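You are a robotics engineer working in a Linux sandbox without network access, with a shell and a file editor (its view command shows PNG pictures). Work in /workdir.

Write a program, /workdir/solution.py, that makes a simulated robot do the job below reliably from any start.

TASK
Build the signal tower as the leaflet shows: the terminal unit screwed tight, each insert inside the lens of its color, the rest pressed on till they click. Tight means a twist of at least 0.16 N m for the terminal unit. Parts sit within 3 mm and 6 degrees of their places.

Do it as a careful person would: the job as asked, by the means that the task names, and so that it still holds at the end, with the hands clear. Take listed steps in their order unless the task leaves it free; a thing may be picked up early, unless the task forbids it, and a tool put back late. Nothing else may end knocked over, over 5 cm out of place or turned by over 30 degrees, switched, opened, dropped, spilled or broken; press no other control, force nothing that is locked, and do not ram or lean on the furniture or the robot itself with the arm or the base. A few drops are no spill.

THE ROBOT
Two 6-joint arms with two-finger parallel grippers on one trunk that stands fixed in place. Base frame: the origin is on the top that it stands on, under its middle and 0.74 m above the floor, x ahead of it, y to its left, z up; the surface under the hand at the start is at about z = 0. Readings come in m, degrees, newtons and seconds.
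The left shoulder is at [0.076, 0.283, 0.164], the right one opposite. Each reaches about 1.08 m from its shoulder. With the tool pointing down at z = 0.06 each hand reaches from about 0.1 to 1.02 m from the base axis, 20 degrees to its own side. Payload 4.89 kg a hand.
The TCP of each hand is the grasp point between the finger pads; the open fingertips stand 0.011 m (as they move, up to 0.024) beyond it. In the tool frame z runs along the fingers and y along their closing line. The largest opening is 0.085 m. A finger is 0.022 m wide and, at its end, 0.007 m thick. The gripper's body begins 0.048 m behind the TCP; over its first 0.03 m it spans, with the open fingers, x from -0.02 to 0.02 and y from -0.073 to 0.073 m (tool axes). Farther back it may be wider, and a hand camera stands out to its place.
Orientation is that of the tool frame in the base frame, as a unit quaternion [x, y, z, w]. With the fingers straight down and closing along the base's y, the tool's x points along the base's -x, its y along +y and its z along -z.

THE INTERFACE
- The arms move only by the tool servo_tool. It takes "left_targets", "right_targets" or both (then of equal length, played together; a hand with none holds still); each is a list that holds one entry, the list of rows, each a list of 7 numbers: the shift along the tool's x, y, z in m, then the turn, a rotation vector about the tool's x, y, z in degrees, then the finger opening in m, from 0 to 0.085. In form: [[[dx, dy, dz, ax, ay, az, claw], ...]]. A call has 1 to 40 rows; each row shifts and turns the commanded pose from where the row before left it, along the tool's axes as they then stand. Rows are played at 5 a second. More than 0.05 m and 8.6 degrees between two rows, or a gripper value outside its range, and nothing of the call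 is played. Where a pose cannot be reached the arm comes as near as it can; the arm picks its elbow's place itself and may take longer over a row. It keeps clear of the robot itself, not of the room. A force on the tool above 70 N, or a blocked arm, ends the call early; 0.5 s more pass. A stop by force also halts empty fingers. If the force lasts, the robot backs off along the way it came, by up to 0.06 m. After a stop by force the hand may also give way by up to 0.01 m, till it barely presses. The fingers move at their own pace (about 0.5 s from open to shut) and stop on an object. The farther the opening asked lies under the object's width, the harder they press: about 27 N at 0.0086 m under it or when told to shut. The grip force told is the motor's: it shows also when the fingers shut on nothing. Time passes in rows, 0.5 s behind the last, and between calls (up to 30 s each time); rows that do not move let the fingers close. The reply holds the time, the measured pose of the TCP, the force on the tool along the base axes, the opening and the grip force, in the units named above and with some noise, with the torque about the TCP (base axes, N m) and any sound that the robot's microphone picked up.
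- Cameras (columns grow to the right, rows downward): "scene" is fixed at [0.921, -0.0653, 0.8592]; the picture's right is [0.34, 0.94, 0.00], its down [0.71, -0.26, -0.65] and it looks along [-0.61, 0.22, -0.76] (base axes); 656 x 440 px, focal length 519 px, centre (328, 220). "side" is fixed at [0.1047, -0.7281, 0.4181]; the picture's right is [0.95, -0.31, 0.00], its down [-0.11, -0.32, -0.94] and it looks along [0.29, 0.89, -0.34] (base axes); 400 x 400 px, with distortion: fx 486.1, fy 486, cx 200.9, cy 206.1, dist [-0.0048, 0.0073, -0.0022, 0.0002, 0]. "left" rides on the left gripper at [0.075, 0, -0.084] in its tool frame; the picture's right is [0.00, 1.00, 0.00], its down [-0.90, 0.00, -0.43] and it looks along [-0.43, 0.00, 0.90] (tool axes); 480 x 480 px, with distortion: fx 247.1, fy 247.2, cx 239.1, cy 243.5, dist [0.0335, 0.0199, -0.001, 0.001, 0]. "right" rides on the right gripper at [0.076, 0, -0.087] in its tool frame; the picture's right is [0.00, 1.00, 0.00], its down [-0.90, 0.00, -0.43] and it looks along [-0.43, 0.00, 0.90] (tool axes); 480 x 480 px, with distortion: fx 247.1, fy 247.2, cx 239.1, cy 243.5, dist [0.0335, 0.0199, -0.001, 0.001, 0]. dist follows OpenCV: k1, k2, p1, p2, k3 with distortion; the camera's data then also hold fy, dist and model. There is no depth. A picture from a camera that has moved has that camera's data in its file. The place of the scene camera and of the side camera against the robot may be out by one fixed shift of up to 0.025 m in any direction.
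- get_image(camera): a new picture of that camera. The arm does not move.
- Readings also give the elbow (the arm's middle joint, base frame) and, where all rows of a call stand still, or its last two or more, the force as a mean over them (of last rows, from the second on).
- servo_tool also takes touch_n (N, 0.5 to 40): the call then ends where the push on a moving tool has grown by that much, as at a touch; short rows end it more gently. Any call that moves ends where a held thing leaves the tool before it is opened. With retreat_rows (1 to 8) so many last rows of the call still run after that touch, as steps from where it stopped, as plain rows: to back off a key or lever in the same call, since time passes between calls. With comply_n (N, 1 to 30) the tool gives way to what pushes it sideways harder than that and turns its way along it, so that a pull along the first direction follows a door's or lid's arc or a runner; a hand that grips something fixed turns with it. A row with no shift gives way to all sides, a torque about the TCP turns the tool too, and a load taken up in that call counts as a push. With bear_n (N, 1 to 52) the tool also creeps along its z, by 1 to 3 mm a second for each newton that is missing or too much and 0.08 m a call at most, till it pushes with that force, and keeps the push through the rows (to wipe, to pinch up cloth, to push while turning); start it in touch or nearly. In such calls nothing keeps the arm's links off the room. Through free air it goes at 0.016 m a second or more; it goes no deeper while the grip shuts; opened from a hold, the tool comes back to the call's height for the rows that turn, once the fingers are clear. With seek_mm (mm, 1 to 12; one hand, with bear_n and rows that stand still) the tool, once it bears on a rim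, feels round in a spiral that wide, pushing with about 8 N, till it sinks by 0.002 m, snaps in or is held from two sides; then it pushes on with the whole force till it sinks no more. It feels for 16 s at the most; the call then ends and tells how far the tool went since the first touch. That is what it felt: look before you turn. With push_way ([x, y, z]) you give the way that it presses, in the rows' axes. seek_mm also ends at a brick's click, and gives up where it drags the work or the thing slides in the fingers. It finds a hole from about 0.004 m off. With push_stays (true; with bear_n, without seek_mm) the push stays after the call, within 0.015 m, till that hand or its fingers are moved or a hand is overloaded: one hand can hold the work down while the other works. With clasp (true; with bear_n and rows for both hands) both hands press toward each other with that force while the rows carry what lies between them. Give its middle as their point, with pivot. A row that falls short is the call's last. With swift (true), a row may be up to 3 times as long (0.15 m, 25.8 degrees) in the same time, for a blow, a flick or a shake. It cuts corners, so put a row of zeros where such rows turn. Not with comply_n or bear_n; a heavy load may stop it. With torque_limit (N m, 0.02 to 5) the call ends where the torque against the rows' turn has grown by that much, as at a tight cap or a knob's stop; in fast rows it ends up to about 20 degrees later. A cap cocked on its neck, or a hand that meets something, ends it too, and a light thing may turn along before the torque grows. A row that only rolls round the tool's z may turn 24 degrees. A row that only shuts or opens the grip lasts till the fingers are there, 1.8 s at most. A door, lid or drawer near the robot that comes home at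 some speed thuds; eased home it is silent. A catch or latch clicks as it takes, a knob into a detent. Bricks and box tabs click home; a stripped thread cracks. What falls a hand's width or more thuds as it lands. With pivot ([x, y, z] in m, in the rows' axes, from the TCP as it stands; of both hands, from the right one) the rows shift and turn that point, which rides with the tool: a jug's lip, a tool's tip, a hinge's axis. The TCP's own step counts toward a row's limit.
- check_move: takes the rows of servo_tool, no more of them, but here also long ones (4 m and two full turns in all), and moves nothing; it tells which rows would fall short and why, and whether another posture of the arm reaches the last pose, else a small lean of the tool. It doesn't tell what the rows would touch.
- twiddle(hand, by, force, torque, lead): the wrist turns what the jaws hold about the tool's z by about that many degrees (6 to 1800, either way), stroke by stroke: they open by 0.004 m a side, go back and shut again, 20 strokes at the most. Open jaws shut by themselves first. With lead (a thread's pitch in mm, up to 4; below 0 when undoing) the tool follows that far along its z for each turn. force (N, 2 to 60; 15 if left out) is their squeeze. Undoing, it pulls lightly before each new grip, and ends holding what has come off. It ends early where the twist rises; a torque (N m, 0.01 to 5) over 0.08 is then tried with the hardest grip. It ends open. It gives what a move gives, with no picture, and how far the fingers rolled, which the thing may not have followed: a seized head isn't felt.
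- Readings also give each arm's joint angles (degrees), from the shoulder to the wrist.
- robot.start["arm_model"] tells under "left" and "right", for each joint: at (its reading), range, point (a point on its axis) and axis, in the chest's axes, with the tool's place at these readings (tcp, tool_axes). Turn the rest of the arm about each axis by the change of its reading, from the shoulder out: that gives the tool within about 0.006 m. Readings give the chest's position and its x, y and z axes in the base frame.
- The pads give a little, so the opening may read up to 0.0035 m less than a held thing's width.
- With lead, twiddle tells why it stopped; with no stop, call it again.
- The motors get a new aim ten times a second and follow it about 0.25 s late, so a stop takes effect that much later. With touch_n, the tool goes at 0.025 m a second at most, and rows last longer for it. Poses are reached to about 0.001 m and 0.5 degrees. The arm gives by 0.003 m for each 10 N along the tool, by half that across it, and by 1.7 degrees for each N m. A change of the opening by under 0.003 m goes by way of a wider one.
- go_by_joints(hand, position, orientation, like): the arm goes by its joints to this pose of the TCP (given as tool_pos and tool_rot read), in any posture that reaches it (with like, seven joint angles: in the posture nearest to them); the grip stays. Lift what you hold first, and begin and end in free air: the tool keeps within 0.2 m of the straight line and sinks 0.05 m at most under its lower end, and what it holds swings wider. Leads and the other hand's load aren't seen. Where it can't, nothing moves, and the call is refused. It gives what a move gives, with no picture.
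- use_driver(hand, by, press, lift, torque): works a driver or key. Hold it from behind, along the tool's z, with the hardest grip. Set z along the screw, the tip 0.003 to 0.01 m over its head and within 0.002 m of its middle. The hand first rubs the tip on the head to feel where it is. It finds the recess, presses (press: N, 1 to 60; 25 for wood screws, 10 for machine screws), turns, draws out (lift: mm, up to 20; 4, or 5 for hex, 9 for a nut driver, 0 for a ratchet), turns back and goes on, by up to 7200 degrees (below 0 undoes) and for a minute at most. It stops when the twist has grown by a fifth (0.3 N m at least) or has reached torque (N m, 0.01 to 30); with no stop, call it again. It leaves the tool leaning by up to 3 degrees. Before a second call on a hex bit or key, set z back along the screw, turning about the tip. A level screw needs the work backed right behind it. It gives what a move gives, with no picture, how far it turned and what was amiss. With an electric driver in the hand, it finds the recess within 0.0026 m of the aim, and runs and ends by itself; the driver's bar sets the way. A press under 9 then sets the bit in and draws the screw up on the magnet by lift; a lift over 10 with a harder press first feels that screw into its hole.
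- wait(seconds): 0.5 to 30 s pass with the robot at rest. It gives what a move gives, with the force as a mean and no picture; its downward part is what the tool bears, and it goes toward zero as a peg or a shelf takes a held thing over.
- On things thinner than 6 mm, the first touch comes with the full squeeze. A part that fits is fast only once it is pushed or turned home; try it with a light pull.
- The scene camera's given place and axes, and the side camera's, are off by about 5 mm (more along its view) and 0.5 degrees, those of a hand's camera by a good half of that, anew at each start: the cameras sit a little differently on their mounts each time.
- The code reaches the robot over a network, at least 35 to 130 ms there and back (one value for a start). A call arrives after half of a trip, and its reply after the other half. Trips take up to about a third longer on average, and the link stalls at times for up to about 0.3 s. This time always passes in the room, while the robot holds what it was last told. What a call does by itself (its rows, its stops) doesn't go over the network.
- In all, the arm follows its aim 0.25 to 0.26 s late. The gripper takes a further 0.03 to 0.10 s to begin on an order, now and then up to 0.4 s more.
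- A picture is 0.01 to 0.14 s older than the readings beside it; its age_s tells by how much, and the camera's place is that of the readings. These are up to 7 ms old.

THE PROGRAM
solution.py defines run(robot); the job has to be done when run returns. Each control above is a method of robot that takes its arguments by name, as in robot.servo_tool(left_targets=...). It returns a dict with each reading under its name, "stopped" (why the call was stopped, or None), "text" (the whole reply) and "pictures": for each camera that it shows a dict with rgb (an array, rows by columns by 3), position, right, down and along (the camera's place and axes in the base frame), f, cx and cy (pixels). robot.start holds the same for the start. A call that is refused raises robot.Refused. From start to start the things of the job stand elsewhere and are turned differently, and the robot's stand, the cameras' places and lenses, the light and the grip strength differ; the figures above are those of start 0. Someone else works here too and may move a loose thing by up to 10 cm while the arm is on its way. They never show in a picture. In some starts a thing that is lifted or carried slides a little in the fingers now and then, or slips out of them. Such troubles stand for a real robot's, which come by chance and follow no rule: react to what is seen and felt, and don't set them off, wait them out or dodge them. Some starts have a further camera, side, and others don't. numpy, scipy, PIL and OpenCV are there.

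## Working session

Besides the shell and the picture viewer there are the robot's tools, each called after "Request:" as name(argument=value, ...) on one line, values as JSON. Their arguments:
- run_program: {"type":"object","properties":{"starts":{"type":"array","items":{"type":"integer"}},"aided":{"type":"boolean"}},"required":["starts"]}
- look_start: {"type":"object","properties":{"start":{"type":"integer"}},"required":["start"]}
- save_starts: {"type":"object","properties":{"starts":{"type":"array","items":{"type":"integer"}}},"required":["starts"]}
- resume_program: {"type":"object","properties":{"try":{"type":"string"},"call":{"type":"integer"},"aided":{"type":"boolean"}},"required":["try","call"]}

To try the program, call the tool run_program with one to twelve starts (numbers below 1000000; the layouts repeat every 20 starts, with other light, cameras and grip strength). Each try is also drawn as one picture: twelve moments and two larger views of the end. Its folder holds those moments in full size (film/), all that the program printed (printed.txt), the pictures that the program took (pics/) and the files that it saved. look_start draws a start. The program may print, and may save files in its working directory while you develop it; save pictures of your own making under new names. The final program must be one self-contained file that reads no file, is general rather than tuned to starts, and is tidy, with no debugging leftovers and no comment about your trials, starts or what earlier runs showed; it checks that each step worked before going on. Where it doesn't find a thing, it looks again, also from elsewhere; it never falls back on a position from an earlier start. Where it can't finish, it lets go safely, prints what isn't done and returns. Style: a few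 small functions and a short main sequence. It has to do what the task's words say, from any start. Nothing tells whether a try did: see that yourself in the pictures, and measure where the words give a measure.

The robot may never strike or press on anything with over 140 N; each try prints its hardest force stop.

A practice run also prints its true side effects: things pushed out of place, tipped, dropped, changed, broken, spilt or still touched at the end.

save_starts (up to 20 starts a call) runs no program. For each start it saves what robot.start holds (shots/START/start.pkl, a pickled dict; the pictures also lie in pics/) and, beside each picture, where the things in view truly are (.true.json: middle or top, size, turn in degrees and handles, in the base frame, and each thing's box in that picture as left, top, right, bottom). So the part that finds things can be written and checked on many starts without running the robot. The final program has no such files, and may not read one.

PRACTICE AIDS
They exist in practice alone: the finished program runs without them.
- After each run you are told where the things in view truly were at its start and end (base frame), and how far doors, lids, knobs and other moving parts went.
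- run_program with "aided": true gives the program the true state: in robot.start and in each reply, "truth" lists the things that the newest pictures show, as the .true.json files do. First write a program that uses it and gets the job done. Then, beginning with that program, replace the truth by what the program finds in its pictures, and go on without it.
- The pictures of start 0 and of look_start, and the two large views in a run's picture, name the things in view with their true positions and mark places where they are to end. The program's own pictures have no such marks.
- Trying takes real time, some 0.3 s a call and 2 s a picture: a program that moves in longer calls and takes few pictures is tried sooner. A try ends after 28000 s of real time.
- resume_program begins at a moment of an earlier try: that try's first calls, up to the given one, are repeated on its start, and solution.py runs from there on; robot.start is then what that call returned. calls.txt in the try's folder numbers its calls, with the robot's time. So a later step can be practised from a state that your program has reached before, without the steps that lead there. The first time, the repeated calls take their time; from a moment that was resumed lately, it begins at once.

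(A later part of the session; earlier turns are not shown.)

```bash
cd /workdir; ls; wc -l src/*; cat src/a_things.py src/f_task.py
```

```text
dev
pics
runs
shots
solution.py
src
start0
tmp
  176 src/a_things.py
  185 src/b_vision.py
   97 src/c_body.py
   99 src/d_bench.py
  224 src/e_arms.py
  405 src/f_task.py
 1186 total
"""Builds the signal tower of the leaflet: terminal unit, three inserts with their lenses, buzzer, cap.

Things are found by drawing their shapes into the pictures of the hand cameras and moving them till
the colors agree. A pose is (x, y, z, yaw, lean) in m and degrees, of a thing's middle or of a TCP.
"""
import collections
import copy
import itertools

import cv2
import numpy as np
from scipy import ndimage, optimize
from scipy.spatial.transform import Rotation

# ---------------------------------------------------------------- the things

NOTHING, DARK, LIGHT, GREY, PLAIN, WHITE, RED, AMBER, GREEN, ANY = range(10)
ANGLES = np.linspace(0, 2 * np.pi, 24, endpoint=False)
CIRCLE = np.c_[np.cos(ANGLES), np.sin(ANGLES), 0 * ANGLES]
SQUARE = np.sign(CIRCLE + [1e-6, 1e-6, 0])
SCREWS = np.array([[x, y, 9.0] for x in (-33, 33) for y in (-33, 33)])
SLIDE, SPIN = [[0.004, 0, 0, 0, 0], [0, 0.004, 0, 0, 0]], [0, 0, 0, 10, 0]


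def cos(degrees):
    return np.cos(np.radians(degrees))


def sin(degrees):
    return np.sin(np.radians(degrees))


def wrap(degrees):
    return (degrees + 180) % 360 - 180


def apart(a, b):
    """The level distance between two places."""
    return np.hypot(a[0] - b[0], a[1] - b[1])


def frame(pose):
    """Axes of a pose; with a positive lean the top leans against the direction of the yaw."""
    (c, a), (s, b) = cos(pose.T[3:]), sin(pose.T[3:])
    return np.array([[c * a, s * a, b], [-s, c, 0 * c], [-c * b, -s * b, a]]).T


def turned(*profile, at=(0, 0)):
    """Convex pieces (corners, color) of a round body; profile: (height, radius, color from there on) in mm."""
    rings = [(CIRCLE * radius + [*at, z]) / 1000 for z, radius, _ in profile]
    return [(np.r_[low, high], step[2]) for low, high, step in zip(rings, rings[1:], profile)]


def slab(half_x, half_y, height, *colors, ridge=None):
    """Convex pieces of a box in mm, or of a wedge with its ridge at this x, in layers of these colors."""
    foot = SQUARE * [half_x, half_y, 0]
    top = foot + [0, 0, height] if ridge is None else foot * [0, 1, 0] + [ridge, 0, height]
    rings = np.linspace(foot, top, len(colors) + 1) / 1000
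    return [(np.r_[low, high], color) for low, high, color in zip(rings, rings[1:], colors)]


class Thing:
    """A shape of convex pieces, listed from the bottom up, and its pose once it is found."""

    def __init__(self, name, pieces):
        corners = np.array([piece[0] for piece in pieces])
        self.name, self.colors, self.pose = name, [piece[1] for piece in pieces], None
        self.radius, _, self.height = corners.max((0, 1))
        self.corners = corners - [0, 0, self.height / 2]
        self.levels = np.maximum.accumulate(self.corners[:, :, 2].mean(1)) + 1e-6 * np.arange(len(pieces))


class Fixture(Thing):
    """A thing that stays where it is; steps: the boxes (x, half x, half y, top) in mm that it fills."""
    postures = [(yaw, 0) for yaw in range(-45, 46, 15)]

    def __init__(self, name, pieces, steps):
        super().__init__(name, pieces)
        self.steps = np.array(steps) / 1000

    def resting(self, x, y, yaw, lean, support):
        return np.array([x, y, self.height / 2, yaw, lean])

    def freedom(self, pose):
        return [*np.multiply(SLIDE, self.radius / 0.02), SPIN]

    def blocks(self):
        x, y, _, yaw, _ = self.pose
        return [(x + at * cos(yaw), y + at * sin(yaw), yaw, half_x, half_y, 0, top)
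                for at, half_x, half_y, top in self.steps]


class Part(Thing):
    """A part of the tower; low: how near to its foot the pads may come, rise: what it adds to the tower."""
    postures = [(0, 0), (0, 180)] + [(yaw, 90) for yaw in range(0, 360, 30)]

    def __init__(self, name, pieces, low, rise, clicks):
        super().__init__(name, pieces)
        self.low, self.rise, self.clicks = low, rise, clicks
        self.entry = 0.004 if clicks else 0.006 if rise else 0  # how far over its seat it rests when laid on
        self.gape = 2 * self.radius + 0.024  # the opening with which the fingers come to it
        self.misses = []  # the grasps that failed since it was last held

    def resting(self, x, y, yaw, lean, support):
        """Its pose where it stands, lies or leans on a surface."""
        return np.array([x, y, support + abs(cos(lean)) * self.height / 2 + abs(sin(lean)) * self.radius, yaw, lean])

    def floor(self):
        """The height of what it rests on."""
        x, y, z, yaw, lean = self.pose
        return z - self.resting(x, y, yaw, lean, 0)[2]

    def tipped(self, by):
        """Its pose on the same spot with this much more lean."""
        x, y, _, yaw, lean = self.pose
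        return self.resting(x, y, yaw, wrap(lean + by), self.floor())

    def endwise(self, yaw):
        """Whether fingers that come at this yaw take it by its ends."""
        return abs(sin(self.pose[4]) * sin(yaw - self.pose[3])) > 0.7

    def width(self, yaw):
        """How wide it is between fingers that come at this yaw."""
        return self.height if self.endwise(yaw) else 2 * self.radius

    def freedom(self, pose):
        """The steps along which its pose is fitted: a standing part has no yaw to speak of."""
        return [*SLIDE, SPIN] if pose[4] % 180 else SLIDE

    def blocks(self):
        """The room that it takes up."""
        x, y, z, yaw, lean = self.pose
        top = 2 * z - self.floor()
        if abs(sin(lean)) > 0.9:
            return [(x, y, yaw, self.height / 2 + abs(cos(lean)) * self.radius, self.radius, 0, top)]
        return [(x, y, yaw, abs(sin(lean)) * self.height / 2, 0, self.radius, top)]


def socket(z):
    """The black spigot of a module, with the gold contact in its socket."""
    return turned((z, 20.5, DARK), (z + 7, 20.5, DARK)) + turned((z + 1, 4.5, AMBER), (z + 1, 4.5, AMBER))


def insert(name, color):
    shape = turned((0, 6, PLAIN), (7.5, 6, color), (7.5, 9.5, color), (28.5, 9.5, color), (31, 7, color))
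    return Part(name + ' insert', shape, low=0.010, rise=0, clicks=False)


def lens(name, color):
    shape = turned((0, 26.5, color), (36, 26.5, DARK), (44, 26.5, DARK)) + socket(44)
    return Part(name + ' lens', shape, low=0.015, rise=0.044, clicks=True)


def kit():
    """The parts in the leaflet's order."""
    terminal = turned((0, 26.5, DARK), (36, 26.5, DARK)) + socket(36)
    buzzer = turned((0, 26.5, PLAIN), (30, 26.5, GREY), (30, 26.5, DARK)) + socket(30)[:1]
    cap = turned((0, 20.5, PLAIN), (0, 20.5, WHITE), (0, 26.5, PLAIN), (15.5, 26.5, WHITE), (20, 12, WHITE))
    return [Part('terminal unit', terminal, low=0.007, rise=0.036, clicks=False),
            insert('green', GREEN), lens('green', GREEN), insert('amber', AMBER), lens('amber', AMBER),
            insert('red', RED), lens('red', RED),
            Part('buzzer', buzzer, low=0.005, rise=0.030, clicks=True),
            Part('top cap', cap, low=0.003, rise=0.020, clicks=True)]


def fixtures():
    """The leaflet on its stand, the base plate with its post, and the lamp stand."""
    screws = [turned((8.1, 5.4, DARK), (9.5, 4.5, DARK), at=screw[:2])[0] for screw in SCREWS]
    post = turned((8, 13, PLAIN), (30, 13, PLAIN)) + turned((30, 10, PLAIN), (44, 10, PLAIN))
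    heights = [0, 6, 14, *range(27, 271, 27)]
    stairs = [(0.275 * low, 100 - 0.275 * low, 213, top) for low, top in zip(heights, heights[1:])]
    return (Fixture('leaflet', slab(96, 210, 265, LIGHT, ANY, ANY, ANY, ANY, ridge=50), stairs),
            Fixture('base plate', slab(45, 45, 8, LIGHT) + screws + post, [(0, 45, 45, 8), (0, 12, 12, 44)]),
            Fixture('lamp stand', slab(22.5, 80, 12, LIGHT), [(0, 23, 80, 12)]))


# ---------------------------------------------------------------- looking round

HOME = (0.36, 0.3, 0.4, 0, 0)
SURVEY = [(0.36, 0.3, 0.42, 0, 12), (0.34, -0.02, 0.42, 0, 12), (0.25, -0.22, 0.38, -90, 0), (0.25, 0.05, 0.38, -90, 0)]
RING = np.array([(-150, 0, 0.24), (-90, 20, 0.25), (-30, 0, 0.22), (30, 25, 0.26), (90, 0, 0.22), (150, 15, 0.25)])
FROM_HIGH_UP = [(-100, 0, 0.42), (0, 0, 0.42), (100, 0, 0.42)]
CAMERA, SIGHT = np.array([0.075, 0, -0.084]), np.array([-0.43, 0, 0.9])


def looking_at(spot, yaw, lean, away):
    """The TCP's pose at which its camera looks at a spot from this far away."""
    pose = np.array([0, 0, 0, yaw, lean])
    return pose + [*(spot - frame(pose) @ DOWN @ (CAMERA + away * SIGHT)), 0, 0]


def look_from(arms, poses):
    """The views from those of these poses that the working arm can get to."""
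    arms.opening = OPEN
    clear = clearance(arms.hand, np.array(poses), arms.load(), arms.blocks(arms.hand)) > 0.01
    return [arms.look() for pose in itertools.compress(poses, clear) if arms.travel(pose)]


def look_round(arms, spot, sights):
    """Views of a spot from several sides; sights: (yaw against the arm's heading, lean, distance)."""
    facing = heading(arms.hand, spot)
    return look_from(arms, [looking_at(spot, facing + yaw, lean, away) for yaw, lean, away in sights])


def survey(arms):
    """Views of the whole bench."""
    return look_from(arms, [mirrored(arms.hand, *pose) for pose in SURVEY])


def screw_sightings(plate, view):
    """The screws of the base plate that a view shows: their places on the plate and their pixels."""
    screw = Thing('screw', turned((0, 5.4, DARK), (1.4, 4.5, DARK)))
    pose = fit(plate, plate.pose, [view], plate.freedom(plate.pose))
    for place in SCREWS / 1000:
        guess = level(pose, 0) + [*(frame(pose) @ place), 0, 0]
        seen = fit_finely(screw, guess, [view], np.multiply(SLIDE, 0.5))
        if view.shows(screw, seen) and quality(screw, seen, [view]) > 0.2 and abs(seen - guess).max() < 0.005:
            yield view, place, view.project(seen[:3])


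def calibrate(arms, views):
    """Finds how the working hand's camera sits on its mount, and with it the very middle of the base plate."""
    plate = arms.bench.plate
    for sights in (RING, RING + [30, 0, 0.02]):
        views = views + look_round(arms, level(plate.pose, 0.02)[:3], sights)
        plain = [view for view in views if view.shows(plate, plate.pose)]
        sightings = [sighting for view in plain for sighting in screw_sightings(plate, view)]
        if len(sightings) >= 12:
            break
    else:
        raise Trouble('the screws of the base plate are not seen well enough')

    def misses(x):
        for view in views:
            view.remount(x[:6])
        axes = frame(np.array([0, 0, 0, x[8], 0]))
        pixels_off = [view.project(axes @ place + [*x[6:8], 0]) - pixel for view, place, pixel in sightings]
        return np.r_[np.ravel(pixels_off), 30 * x[:6]]

    guess = np.r_[np.zeros(6), plate.pose[[0, 1, 3]]]
    best = optimize.least_squares(misses, guess, loss='soft_l1', f_scale=0.3, x_scale='jac')
    misses(best.x)
    arms.mounts[arms.hand], plate.pose[[0, 1, 3]] = best.x[:6], best.x[6:]
    return views


def explore(arms):
    """Finds everything on the bench, and calibrates both hand cameras."""
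    bench, views = arms.bench, {hand: [] for hand in OTHER}
    for arms.hand in OTHER:
        arms.go(level(arms.pose(), HOME[2]))
        if not arms.travel(mirrored(arms.hand, *HOME)):
            raise Trouble(f'the {arms.hand} arm finds no way back from where it starts')
    for hand in OTHER:
        arms.use(hand)
        views[hand] = survey(arms)
        seen = views['left'] + views['right']
        bench.measure_mat(seen)
        if bench.find([bench.leaflet], seen, 0.14) and bench.find([bench.plate], seen, 0.07):
            break
    else:
        raise Trouble('the base plate and the leaflet are not both in sight')
    for hand in (arms.hand, OTHER[arms.hand]):
        arms.use(hand)
        views[hand] = calibrate(arms, views[hand] or survey(arms))
    bench.find([bench.stand], views['left'] + views['right'], 0.035)
    bench.find(bench.parts, views['left'] + views['right'])


def search(arms):
    """Looks for the missing parts: first round the hand, then all over the bench with either hand."""
    bench, views, spot = arms.bench, [], level(arms.pose(), 0)[:3]
    for stage in range(4):
        if stage == 2:
            arms.use(OTHER[arms.hand])
        views += survey(arms) if stage in (1, 2) else look_round(arms, spot, FROM_HIGH_UP)
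        if views and bench.update(views):
            return
    raise Trouble('not found: ' + ', '.join(part.name for part in bench.missing()))


# ---------------------------------------------------------------- taking and setting down

STEEP, STEEPER = 50, 62  # how far a hand may lean on the bench and on the tower


def grasp_pose(part, yaw, lean):
    """The TCP's pose at which the pads take a part deeply, yet keep off its foot and off the bench."""
    pose = np.array([0, 0, 0, yaw, lean], float)
    axis, fingers = frame(part.pose)[:, 2], -frame(pose)[:, 2]
    across = fingers - (fingers @ axis) * axis
    depth = 0 if part.endwise(yaw) else part.height / 2 - part.low - 0.011 * np.linalg.norm(across)
    tips = part.pose[:3] + np.sign(fingers @ axis - 1e-3) * depth * axis + 0.007 * across
    tips[2] = max(tips[2], part.floor() + 0.003 + 0.011 * abs(sin(lean)))
    return pose + [*(tips - fingertip(part.width(yaw)) * fingers), 0, 0]


def column_gaps(hand, poses, part, blocks):
    """The clearance of the way straight down to each of these poses, with the fingers open for a part."""
    return clearance(hand, np.concatenate(column(poses, 4)), hand_balls(part.gape), blocks).reshape(4, -1).min(0)


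def grasps(arms, part, but=(), extra=(), room=0.003):
    """The grasps of a part that leave this room, as (cost, hand, pose), the best first."""
    if abs(sin(part.pose[4])) < 0.1:
        attitudes = itertools.product(range(0, 360, 15), range(-45, 46, 15))
    else:
        attitudes = [*itertools.product(part.pose[3] + [0, 180], np.arange(-60, 46, 7.5)),
                     *itertools.product(part.pose[3] + [90, 270], range(-45, 46, 15))]
    poses = np.array([grasp_pose(part, yaw, lean) for yaw, lean in attitudes])
    angles = np.array([abs(wrap(lean_toward(part.pose, pose[3]) - pose[4])) for pose in poses])
    regrasps = np.digitize(angles, [STEEPER - 1, 90 + STEEP - 1])
    repeats = sum(ramp(np.hypot(*wrap(poses - miss).T[3:]), 60, 0) for miss in part.misses)
    yaws, leans = poses.T[3:]
    awkward = np.where(part.endwise(yaws), 16, angles / 30 + regrasps * (5 - leans / 90)) + abs(leans) / 30
    found = []
    for hand in OTHER:
        gaps = column_gaps(hand, poses, part, arms.blocks(hand, [part, *but]) + list(extra))
        twist = abs(wrap(yaws - heading(hand, part.pose[:3])))
        costs = 3 * ramp(gaps, 0.025, 0) ** 2 + awkward + repeats + twist / 300 + 0.6 * (hand != arms.hand)
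        found += [(cost, hand, pose) for cost, gap, pose in zip(costs, gaps, poses) if gap > room]
    return sorted(found, key=lambda grasp: grasp[0])


def hover_over(arms, part, options):
    """Brings an open hand over a part and returns the one of these grasps that it is lined up for."""
    for hand in dict.fromkeys(hand for _, hand, _ in options):
        arms.use(hand)
        for pose in [pose for _, taker, pose in options if taker == hand][:30]:
            if arms.hover(pose):
                return pose
    raise Trouble(f'no hand gets at the {part.name}')


def pick(arms, part):
    """Takes a part, looking at it from above and between the open fingers; tells whether it lifts or sits fast."""
    bench, was = arms.bench, part.pose
    grasp = hover_over(arms, part, grasps(arms, part) or grasps(arms, part, room=-0.006))
    part.misses.append(grasp)
    view = arms.look()
    part.pose = seen = bench.confirm(part, [view], tips=range(0, 360, 90 if was[4] % 180 else 180))
    bench.update([view])
    if seen is None or part.pose is not seen or abs(wrap(seen - was)[3:]).max() > 12:
        raise Trouble(f'the {part.name} is not as it was')
    grasp = grasp_pose(part, grasp[3] + (part.pose - was)[3], grasp[4])
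    arms.grip(part.gape)
    arms.go(raised(grasp, 0.06 - part.low))
    arms.feel(grasp, 5, step=0.005)
    if arms.pose()[2] > grasp[2] + 0.004:
        raise Trouble(f'the fingers do not get down beside the {part.name}')
    arms.go(grasp)
    if bench.confirm(part, [arms.look()]) is None:
        raise Trouble(f'the {part.name} is not between the fingers')
    arms.grip(0.0)
    if abs(arms.reading('width') - part.width(grasp[3])) > 0.005:
        arms.grip(part.gape)
        raise Trouble(f'the fingers missed the {part.name}')
    arms.take(part)
    if arms.feel(raised(arms.pose(), 0.012), 15) and apart(part.pose, bench.seat(part)) < 0.01:
        arms.release(None)
    arms.rise()
    part.misses.clear()
    return arms.held is part


def carry(arms, targets):
    """Carries the held part over the best of these poses and returns that one."""
    poses = np.array([arms.carrying_to(target) for target in targets])
    gaps = column_gaps(arms.hand, raised(poses, 0.008), arms.held, arms.blocks(arms.hand))
    now = arms.pose()
    turn = abs(wrap(poses[:, 3] - heading(arms.hand, poses[:, :3])) - wrap(now[3] - heading(arms.hand, now[:3])))
    costs = 3 * ramp(gaps, 0.04, 0) ** 2 + turn / 200 + apart(poses.T, now)
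    for k in [k for k in np.argsort(costs) if gaps[k] > 0.003][:30]:
        if arms.hover(poses[k]):
            return targets[k]
    raise Trouble(f'no way is clear for the {arms.held.name}')


def set_down(arms, tip=False):
    """Sets the held part on a free spot that is easy to get at, as near to upright as the hand can lean.

    With tip, one that is upside down and too flat to lie is set on its rim, from where it tips onto its foot.
    """
    part, bench, blocks = arms.held, arms.bench, arms.blocks(arms.hand)
    lean = 90 * np.sign(arms.angle) * np.ceil((abs(arms.angle) - STEEP) / 90)
    if tip and part.height < part.radius and lean == 90:
        lean = arms.angle - 78
    spots = GRID[50:175:6, 125:325:6].reshape(-1, 3)
    room = distance(np.c_[spots, 0 * spots[:, 0]], blocks + [(*bench.plate.pose[:2], 0, 0, 0, 0.09, 0.25)])
    costs = np.linalg.norm(spots - arms.pose()[:3], axis=1) / 6 - np.minimum(room, 0.1) + (room < 0.06)
    spots = spots[np.argsort(costs)[:60]]
    targets = np.array([part.resting(x, y, yaw, lean, 0) for x, y, _ in spots for yaw in range(0, 360, 30)])
    gaps = column_gaps(arms.hand, raised(np.c_[targets[:, :4], np.clip(targets[:, 4], -45, 45)], 0.01), part, blocks)
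    target = carry(arms, targets[gaps >= min(0.012, gaps.max() - 0.005)])
    arms.go(raised(arms.carrying_to(target), 0.04))
    arms.feel(raised(arms.carrying_to(target), -0.008), 3)
    arms.release(None if lean % 90 or arms.endwise else target)
    arms.rise()


def let_go(arms):
    """Leaves the working hand empty and lifted."""
    arms.rise()
    if arms.held:
        set_down(arms)


def in_the_way(arms, part):
    """A loose part that keeps the hand from this one or from the tower, or that the tower is going to hide."""
    seat, others = arms.bench.seat(part), arms.bench.loose()[1:]
    tower = [(*seat[:2], 0, 0, 0, 0.027, seat[2] + part.height / 2)]
    crowded = len(grasps(arms, part)) < min(4, len(grasps(arms, part, but=others)) / 2)
    for other in sorted(others, key=lambda other: apart(other.pose, part.pose)):
        at_part = crowded and apart(other.pose, part.pose) < 0.1
        at_tower = apart(other.pose, seat) < 0.05 + other.radius
        options = len(grasps(arms, other))
        if options and (at_part or at_tower or len(grasps(arms, other, extra=tower)) < min(8, options / 2)):
            return other
    return None


# ---------------------------------------------------------------- building

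def put_on(arms, part):
    """Fetches a part and lays it on the tower; the fingers leave it before a catch takes, which they could undo.

    A lens is let go just over the spigot: rubbing on that, it would shake the loose insert.
    """
    for _ in range(4):
        if not pick(arms, part):
            return
        if abs(arms.angle) <= STEEPER:
            break
        set_down(arms, tip=True)
        if part.pose is None:
            search(arms)
    else:
        raise Trouble(f'the {part.name} does not come upright')
    rest = raised(arms.bench.seat(part), part.entry)
    pose = arms.carrying_to(carry(arms, [rest + [0, 0, 0, yaw, 0] for yaw in range(0, 360, 15)]))
    arms.go(raised(pose, 0.045))
    arms.sounds = ''
    if not arms.feel(raised(pose, 0.022), 3):
        arms.feel(raised(pose, 0.0055 if 'lens' in part.name else -0.008), 3 if part.clicks else 7, step=0.001)
    sank = not part.clicks and arms.pose()[2] > pose[2] + 0.002 and arms.seek(7)
    if not sank and arms.pose()[2] > pose[2] + (0.009 if part.rise else 0.003):
        raise Trouble(f'the {part.name} does not go into its place')
    arms.release(rest)


def screw_tight(arms, part):
    """Turns the terminal unit down its thread till it is tight."""
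    part.pose = raised(arms.bench.seat(part), part.entry)
    grasp = grasp_pose(part, arms.pose()[3], 0)
    arms.go(grasp)
    for _ in range(5):
        if 'torque asked' in arms.note(arms.robot.twiddle(hand=arms.hand, by=540, force=15, torque=0.25, lead=2.0)):
            arms.grip(part.gape)
            arms.go(grasp)
            return
    raise Trouble(f'the {part.name} does not get tight')


def press_top(arms, part):
    """Presses on a part with shut fingers and returns by how much its top stands too high."""
    seat = arms.bench.seat(part)
    top = np.array([*seat[:2], seat[2] + part.height / 2 + fingertip(0), arms.pose()[3], 0])
    arms.go(level(arms.pose(), top[2] + 0.03))
    arms.opening = 0.0
    arms.line_up(raised(top, 0.018))
    arms.feel(raised(top, -0.012), 20 if part.clicks else 7)
    over = arms.pose()[2] - top[2]
    part.pose = raised(seat, over)
    arms.go(raised(top, 0.02))
    arms.opening = OPEN
    arms.rise()
    return over


def straighten(arms, part):
    """Looks whether the tower's top part leans; if so, centres it between the fingers and tells that it did."""
    off = (fit_finely(part, part.pose, [arms.look()], SLIDE) - part.pose)[:3]
    if np.linalg.norm(off) < 0.0015:
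        return False
    across = [grasp for grasp in grasps(arms, part) if abs(frame(grasp[2])[:, 1] @ off) > 0.98 * np.linalg.norm(off)]
    arms.line_up(hover_over(arms, part, across))
    arms.grip(2 * part.radius - 0.002)
    arms.grip(part.gape)
    return True


def press_home(arms, part):
    """Presses a part home; it counts as built once it stands straight, at its height, and its catch has clicked."""
    over = press_top(arms, part)
    for _ in range(3):
        if over < -0.002 or not straighten(arms, part):
            break
        over = press_top(arms, part)
    if abs(over) > 0.0025 or (part.clicks and not arms.clicked()):
        part.pose = None
        raise Trouble(f'the {part.name} is not home')
    part.pose = arms.bench.seat(part)
    arms.bench.built.append(part)


def mend_insert(arms):
    """Uncovers the insert that waits for its lens and seats it anew, since a mishap may have knocked it."""
    bench, part = arms.bench, arms.bench.built[-1]
    if bench.missing():
        search(arms)
    nearest = min(bench.loose(), key=lambda other: apart(other.pose, part.pose))
    if apart(nearest.pose, part.pose) < 0.02:
        if not pick(arms, nearest):
            return
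        set_down(arms)
    hover_over(arms, part, grasps(arms, part))
    straighten(arms, part)
    press_home(arms, bench.built.pop())


def next_step(arms):
    """Fits the next part of the leaflet, or moves one that is in its way."""
    bench = arms.bench
    if bench.missing():
        search(arms)
    part = bench.loose()[0]
    other = in_the_way(arms, part)
    if other:
        if pick(arms, other):
            set_down(arms)
        return
    put_on(arms, part)
    if not bench.built:
        screw_tight(arms, part)
    press_home(arms, part)


def build(arms):
    """Does step after step; one that goes wrong is begun anew with an empty hand."""
    bench, tries, troubled = arms.bench, collections.Counter(), False
    while bench.loose():
        tries[len(bench.built)] += 1
        if tries[len(bench.built)] > 15:
            raise Trouble(f'the {bench.loose()[0].name} could not be fitted')
        try:
            if troubled:
                let_go(arms)
                if 'lens' in bench.loose()[0].name:
                    mend_insert(arms)
            next_step(arms)
            troubled = False
        except (Trouble, arms.robot.Refused) as trouble:
            print(f'{trouble}; trying again')
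            troubled = True


def withdraw(arms):
    """Sets down what the hand still holds, at worst right where it is, and takes the hand away from the work."""
    for right_here in (False, False, True):
        try:
            if right_here and arms.held:
                arms.feel(level(arms.pose(), 0.02), 3, step=0.015)
                arms.release(None)
            let_go(arms)
            arms.opening = OPEN
            arms.travel(mirrored(arms.hand, *HOME))
            return
        except (Trouble, arms.robot.Refused) as trouble:
            print(trouble)


def run(robot):
    bench = Bench()
    arms = Arms(robot, bench)
    try:
        explore(arms)
        build(arms)
        print('The signal tower is built.')
    except (Trouble, robot.Refused) as trouble:
        print(f'Stopped: {trouble}. Not fitted: {", ".join(part.name for part in bench.loose())}.')
    withdraw(arms)
```

```bash
cd /workdir; cat src/d_bench.py src/e_arms.py; cat dev/build.sh
```

```text
# ---------------------------------------------------------------- what is where

POST_TOP, SPIGOT = 0.030, 0.007


class Trouble(Exception):
    """A step did not work out."""


class Bench:
    """What is known of the things and of the mat that they lie on."""

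    def __init__(self):
        self.parts, self.built = kit(), []
        self.leaflet, self.plate, self.stand = self.fixtures = fixtures()
        self.mat = None

    def known(self, but=()):
        return [thing for thing in (*self.fixtures, *self.parts) if thing.pose is not None and thing not in but]

    def loose(self):
        return [part for part in self.parts if part not in self.built]

    def missing(self):
        return [part for part in self.loose() if part.pose is None]

    def seat(self, part):
        """The pose of a part in the finished tower."""
        below = self.parts[:self.parts.index(part)]
        return part.resting(*self.plate.pose[:2], 0, 0, POST_TOP + sum(lower.rise for lower in below))

    def support(self, x, y):
        """The height of the surface at this spot."""
        if self.plate.pose is not None and apart((x, y), self.plate.pose) < 0.02:
            return POST_TOP + sum(part.rise for part in self.built) + SPIGOT / 2
        for flat in self.known(but=[self.leaflet, *self.parts]):
            _, half_x, half_y, top = flat.steps[0]
            if (abs(([x, y, 0] - flat.pose[:3]) @ frame(flat.pose))[:2] < [half_x, half_y]).all():
                return top
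        return 0.0

    def blocks(self, but=()):
        """The things and the back wall as obstacles; till the leaflet is found, it may stand anywhere ahead."""
        if self.leaflet.pose is None:
            return [(1, 0, 0, 0.65, 1, 0, self.leaflet.height)]
        wall = (self.mat[1][0] + 0.98, 0, 0, 1, 2, 0, 2)
        return [wall] + [block for thing in self.known(but) for block in thing.blocks()]

    def measure_mat(self, views):
        """Finds two opposite corners of the mat."""
        patches, _ = ndimage.label(ndimage.binary_opening(filled(views, 0) < 0.5, iterations=2))
        cells = GRID[patches == np.bincount(patches[patches > 0]).argmax()][:, :2]
        self.mat = cells.min(0) + 0.02, cells.max(0) - 0.02

    def best_guess(self, wanted, spot, views):
        """Which of the wanted things explains a lump best, and at which pose."""
        views = [view for view in views if view.sample(view.usable, np.array([[[*spot, 0.02]]])) > 0] or views
        near = sorted(views, key=lambda view: np.linalg.norm(view.place - [*spot, 0]))[:5]
        floor = self.support(*spot)
        guesses = [(thing, thing.resting(*spot, *posture, floor)) for thing in wanted for posture in thing.postures]
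        guesses.sort(key=lambda guess: -score(*guess, near))
        guesses = guesses[:4] + [guess for guess in guesses[4:] if not guess[1][3:].any() and score(*guess, near) > 0]
        fitted = [(thing, fit(thing, pose, near, thing.freedom(pose))) for thing, pose in guesses]
        return max(fitted, key=lambda guess: score(*guess, views, sharp=1.0))

    def find(self, wanted, views, least=0.01):
        """Gives a pose to each of the wanted things that the views show; tells whether all are found."""
        wanted, tower = list(wanted), [] if self.plate.pose is None else [self.plate.pose[:2]]
        for height in (0.012, 0.024, 0.012):
            if not wanted:
                break
            rest = [view.without(self.known(but=wanted), self.mat) for view in views]
            guesses = [self.best_guess(wanted, spot, rest) for spot in lumps(filled(rest, height) > 0.6, least) + tower]
            for thing, pose in sorted(guesses, key=lambda guess: -score(*guess, rest)):
                others = self.known(but=[self.plate, self.stand, *wanted, *self.built[-1:]])
                taken = [block for other in others for block in other.blocks()]
                free = distance(np.r_[pose[:2], pose[2] + 0.006, 0.006], taken) > 0
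                if thing in wanted and free and quality(thing, pose, rest) > 0.35:
                    thing.pose = pose
                    wanted.remove(thing)
        return not wanted

    def confirm(self, part, views, tips=(0,)):
        """The exact pose of a part, tipped by one of these angles, if the views show it where it was; else None."""
        others = self.known(but=[part])
        rest = [view.without(others, depth=np.linalg.norm(view.place - part.pose[:3]) + 0.015) for view in views]
        fits = [fit_finely(part, pose, rest, part.freedom(pose)) for pose in map(part.tipped, tips)]
        pose = max(fits, key=lambda pose: score(part, pose, rest, sharp=1.0))
        return pose if quality(part, pose, rest) > 0.25 and apart(pose, part.pose) < 0.008 else None

    def update(self, views):
        """Forgets the loose parts that are gone from where they were, and seeks the missing ones."""
        for part in self.known(but=[*self.fixtures, *self.built]):
            plain = any(view.without(self.known(but=[part])).shows(part, part.pose) for view in views)
            if plain and self.confirm(part, views) is None:
                part.pose = None
        return self.find(self.missing(), views)


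# ---------------------------------------------------------------- moving

OPEN, HOVER = 0.085, 0.075
OTHER = {'left': 'right', 'right': 'left'}
PARKED = (-0.251, 0.638, 0.38, 145, 0)


def raised(pose, by):
    return pose + [0, 0, by, 0, 0]


def column(pose, count):
    """Poses on the way straight down to this one."""
    return [raised(pose, by) for by in np.linspace(HOVER, 0, count)]


def level(pose, z):
    return raised(pose, z - pose[2])


def mirrored(hand, x, y, z, yaw, lean):
    """A pose of the left hand, or its mirror image for the right one."""
    side = np.sign(SHOULDERS[hand][1])
    return np.array([x, side * y, z, side * yaw, lean])


def lean_toward(pose, yaw):
    """The lean of a thing as seen in the upright plane of this yaw."""
    axis = frame(pose)[:, 2]
    return np.degrees(np.arctan2(-axis[0] * cos(yaw) - axis[1] * sin(yaw), axis[2]))


class Arms:
    """The two arms: one works while the other is parked behind."""

    def __init__(self, robot, bench):
        self.robot, self.bench, self.reply = robot, bench, robot.start
        self.hand, self.opening, self.sounds = 'left', OPEN, ''
        self.mounts = {hand: np.zeros(6) for hand in OTHER}
        self.held = self.offset = self.angle = None  # the held part, its middle in the tool's frame, its lean in there
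        self.endwise = False

    def reading(self, name, hand=None):
        return self.reply[f'{hand or self.hand}_{name}']

    def pose(self, hand=None):
        axes = Rotation.from_quat(self.reading('tool_rot', hand)).as_matrix() @ DOWN
        turns = np.arctan2([-axes[0, 1], axes[2, 0]], [axes[1, 1], axes[2, 2]])
        return np.r_[self.reading('tool_pos', hand), np.degrees(turns)]

    def balls(self, hand):
        return body(hand, self.pose(hand)[None], hand_balls(self.reading('width', hand)))[0][0]

    def blocks(self, hand, but=()):
        """Everything that this hand has to keep clear of, once it is the working one."""
        other = OTHER[hand]
        parked = body(other, mirrored(other, *PARKED)[None], hand_balls(OPEN))[0][0]
        idle = self.balls(other) if hand == self.hand else parked
        own = np.r_[TRUNK[::2], FEET[other][-1:], idle[29::2]]
        pillars = [(x, y, 0, 0, 0, radius, z + radius) for x, y, z, radius in own]
        return self.bench.blocks(but=[self.held, *but]) + pillars

    def look(self):
        picture = self.robot.get_image(camera=self.hand)['pictures'][self.hand]
        return View(picture, self.mounts[self.hand], np.concatenate([TRUNK, *FEET.values(), *map(self.balls, OTHER)]))

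    def note(self, reply):
        """Takes in the reply to a move and returns why that was stopped, if it was."""
        stopped = reply['stopped'] or ''
        self.sounds += reply.get('heard') or ''
        self.reply = self.robot.wait(seconds=0.5) if 'left the tool' in stopped else reply
        if self.held and self.reading('width') < self.held.radius:
            part, part.pose, self.held = self.held, None, None
            raise Trouble(f'the {part.name} slipped out of the fingers')
        return stopped

    def clicked(self):
        """Whether a catch was heard to take, and not to come undone since."""
        return self.sounds.rfind('snap') > self.sounds.rfind('pop')

    def rows(self, poses):
        """The rows that lead from the measured pose through these poses."""
        poses = np.array(poses)
        places = np.r_[[self.reading('tool_pos')], poses[:, :3]]
        axes = Rotation.from_matrix([Rotation.from_quat(self.reading('tool_rot')).as_matrix(), *(frame(poses) @ DOWN)])
        shifts = axes[:-1].inv().apply(np.diff(places, axis=0))
        turns = (axes[:-1].inv() * axes[1:]).as_rotvec(degrees=True)
        return np.c_[shifts, turns, np.full(len(poses), self.opening)].tolist()

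    def check(self, poses):
        """What the robot says of a move through these poses."""
        return self.robot.check_move(**{self.hand + '_targets': [self.rows(poses)]})['text']

    def play(self, rows, **options):
        return self.note(self.robot.servo_tool(**{self.hand + '_targets': [rows]}, **options))

    def follow(self, poses):
        """Moves through these poses and makes sure that the hand has arrived."""
        for first in range(0, len(poses), 40):
            stopped = self.play(self.rows(poses[first:first + 40]))
            if stopped:
                raise Trouble(f'the {self.hand} arm was stopped: {stopped}')
        if np.linalg.norm((self.pose() - poses[-1])[:3]) > 0.015:
            raise Trouble(f'the {self.hand} arm fell short')

    def straight(self, goal, step):
        """Poses on the straight way to a goal."""
        change = goal - self.pose()
        change[3] = wrap(change[3])
        count = int(max(np.linalg.norm(change[:3]) / step, np.hypot(*change[3:]) / 6)) + 1
        return np.linspace(goal - change, goal, count + 1)[1:]

    def go(self, goal, step=0.025):
        self.follow(self.straight(goal, step))

    def line_up(self, goal):
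        """Comes down on a pose slowly, which is more exact."""
        self.go(raised(goal, 0.008))
        self.go(goal, step=0.0015)
        self.go(goal)

    def step_aside(self):
        """Takes a small step to where the hand is free to go up."""
        turns = heading(self.hand, self.pose()[:3]) + [0, -45, 45, -90, 90, -135, 135, 180]
        steps = [self.pose() + [by * cos(turn), by * sin(turn), 0.004, 0, 0] for by in (0.012, 0.03) for turn in turns]
        ways = ((step, [*self.straight(step, 0.004), *column(step, 10)[::-1]]) for step in steps)
        self.feel(next((step for step, way in ways if 'fall short' not in self.check(way)), steps[0]), 10)

    def rise(self):
        """Lifts the hand clear of what it was at; an arm that has come too near to itself first steps aside."""
        if "robot's body" in self.reply['text']:
            self.step_aside()
        pose = self.pose()
        self.go(raised(pose, np.clip(0.34 - pose[2], 0, HOVER)))

    def feel(self, goal, force, step=0.002):
        """Goes slowly toward a pose and tells whether it met something with this force on the way."""
        return 'force' in self.play(self.rows(self.straight(goal, step))[:40], touch_n=force)

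    def seek(self, force):
        """Feels round for the place under the held part, presses it in, and tells whether it went in."""
        down = -UP @ frame(self.pose()) @ DOWN
        return 'it sank' in self.play([[0] * 6 + [self.opening]] * 2, bear_n=force, seek_mm=4, push_way=down.tolist())

    def grip(self, opening):
        self.opening = opening
        self.play([[0] * 6 + [opening]])

    def load(self):
        """The balls of the hand with what it holds."""
        if not self.held:
            return hand_balls(max(self.opening, self.reading('width')))
        around = [*self.offset, np.hypot(self.held.radius, self.held.height / 2)]
        return np.r_[hand_balls(2 * self.held.radius), [around]]

    def ways(self, goal):
        """Lists of corners that may lead to a goal: first plain ones, then ones with a detour."""
        start = self.pose()
        direct = np.r_[[start], sweep(self.hand, start, goal, 10)]
        heights = np.arange(max(start[2], goal[2]), 0.52, 0.04)
        climbs = [level(direct[int(share * len(direct))], start[2]) for share in (0, 0.4, 0.7)]
        yield [[start, goal]] + [[start, at, level(at, z), level(goal, z), goal] for at in climbs for z in heights]
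        draw = np.random.default_rng(0).uniform
        detours = draw([0.1, -0.5, 0.12, -180, 0], [0.5, 0.5, 0.48, 180, 0], (150, 5))
        yield [[start, level(start, max(at[2], start[2])), at, level(goal, max(at[2], goal[2])), goal]
               for at in detours]

    def path(self, corners, per_row=1):
        """The poses of a way, with a halt at each corner."""
        legs = [sweep(self.hand, a, b, per_row) for a, b in zip(corners, corners[1:]) if abs(a - b).max() > 1e-4]
        return np.concatenate([np.r_[leg, leg[-1:]] for leg in legs] or [corners[-1:]])

    def cost(self, corners, balls, blocks):
        """The less, the shorter, lower and clearer a way is; endless if it is blocked."""
        poses = self.path(corners, 2)
        gaps = clearance(self.hand, poses, balls, blocks)
        height = poses[:, 2].sum() * (10 if self.held else 1)
        return len(poses) + height + 100 * (ramp(gaps, 0.025, 0) ** 2).sum() if gaps.min() > 0.001 else np.inf

    def travel(self, goal, then=()):
        """Goes to a pose by a short, clear way, if from there the arm also reaches the further poses."""
        balls, blocks = self.load(), self.blocks(self.hand)
        for ways in self.ways(goal):
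            costs = [self.cost(corners, balls, blocks) for corners in ways]
            for k in np.argsort(costs)[:min(3, np.isfinite(costs).sum())]:
                poses = self.path(ways[k])
                samples = poses[::-1][::len(poses) // 30 + 1][::-1]
                verdict = self.check([*samples, *then])
                if 'no clear posture' in verdict:
                    return False
                if 'fall short' not in verdict:
                    self.follow(poses)
                    return True
        return False

    def hover(self, pose):
        """Goes over a pose, if from there the arm can come straight down on it."""
        return self.travel(raised(pose, HOVER), then=column(pose, 10))

    def use(self, hand):
        """Parks the other arm and makes this one the working one."""
        self.opening = OPEN
        if hand != self.hand and not self.travel(mirrored(self.hand, *PARKED)):
            raise Trouble(f'the {self.hand} arm finds no way out of the way')
        self.hand = hand

    def take(self, part):
        """Notes how a part sits in the hand."""
        tool = self.pose()
        self.held, self.offset = part, (part.pose - tool)[:3] @ frame(tool) @ DOWN * [1, 0, 1]
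        self.endwise = part.endwise(tool[3])
        self.angle = 90 if self.endwise else wrap(lean_toward(part.pose, tool[3]) - tool[4])

    def carrying_to(self, pose):
        """The TCP's pose at which the held part has this pose."""
        tool = pose - [0, 0, 0, 0, self.angle]
        return tool - [*(frame(tool) @ DOWN @ self.offset), 0, 0]

    def release(self, pose):
        """Lets go of the held part, which has been brought to this pose."""
        part, part.pose, self.held = self.held, pose, None
        self.grip(part.gape)


#!/bin/bash
cd /workdir; if [ "$1" = final ]; then cat src/*.py > solution.py; else cat src/*.py dev/hook.py $1 > solution.py; fi; python3 -c "import ast;ast.parse(open('solution.py').read())"; wc -l solution.py
```

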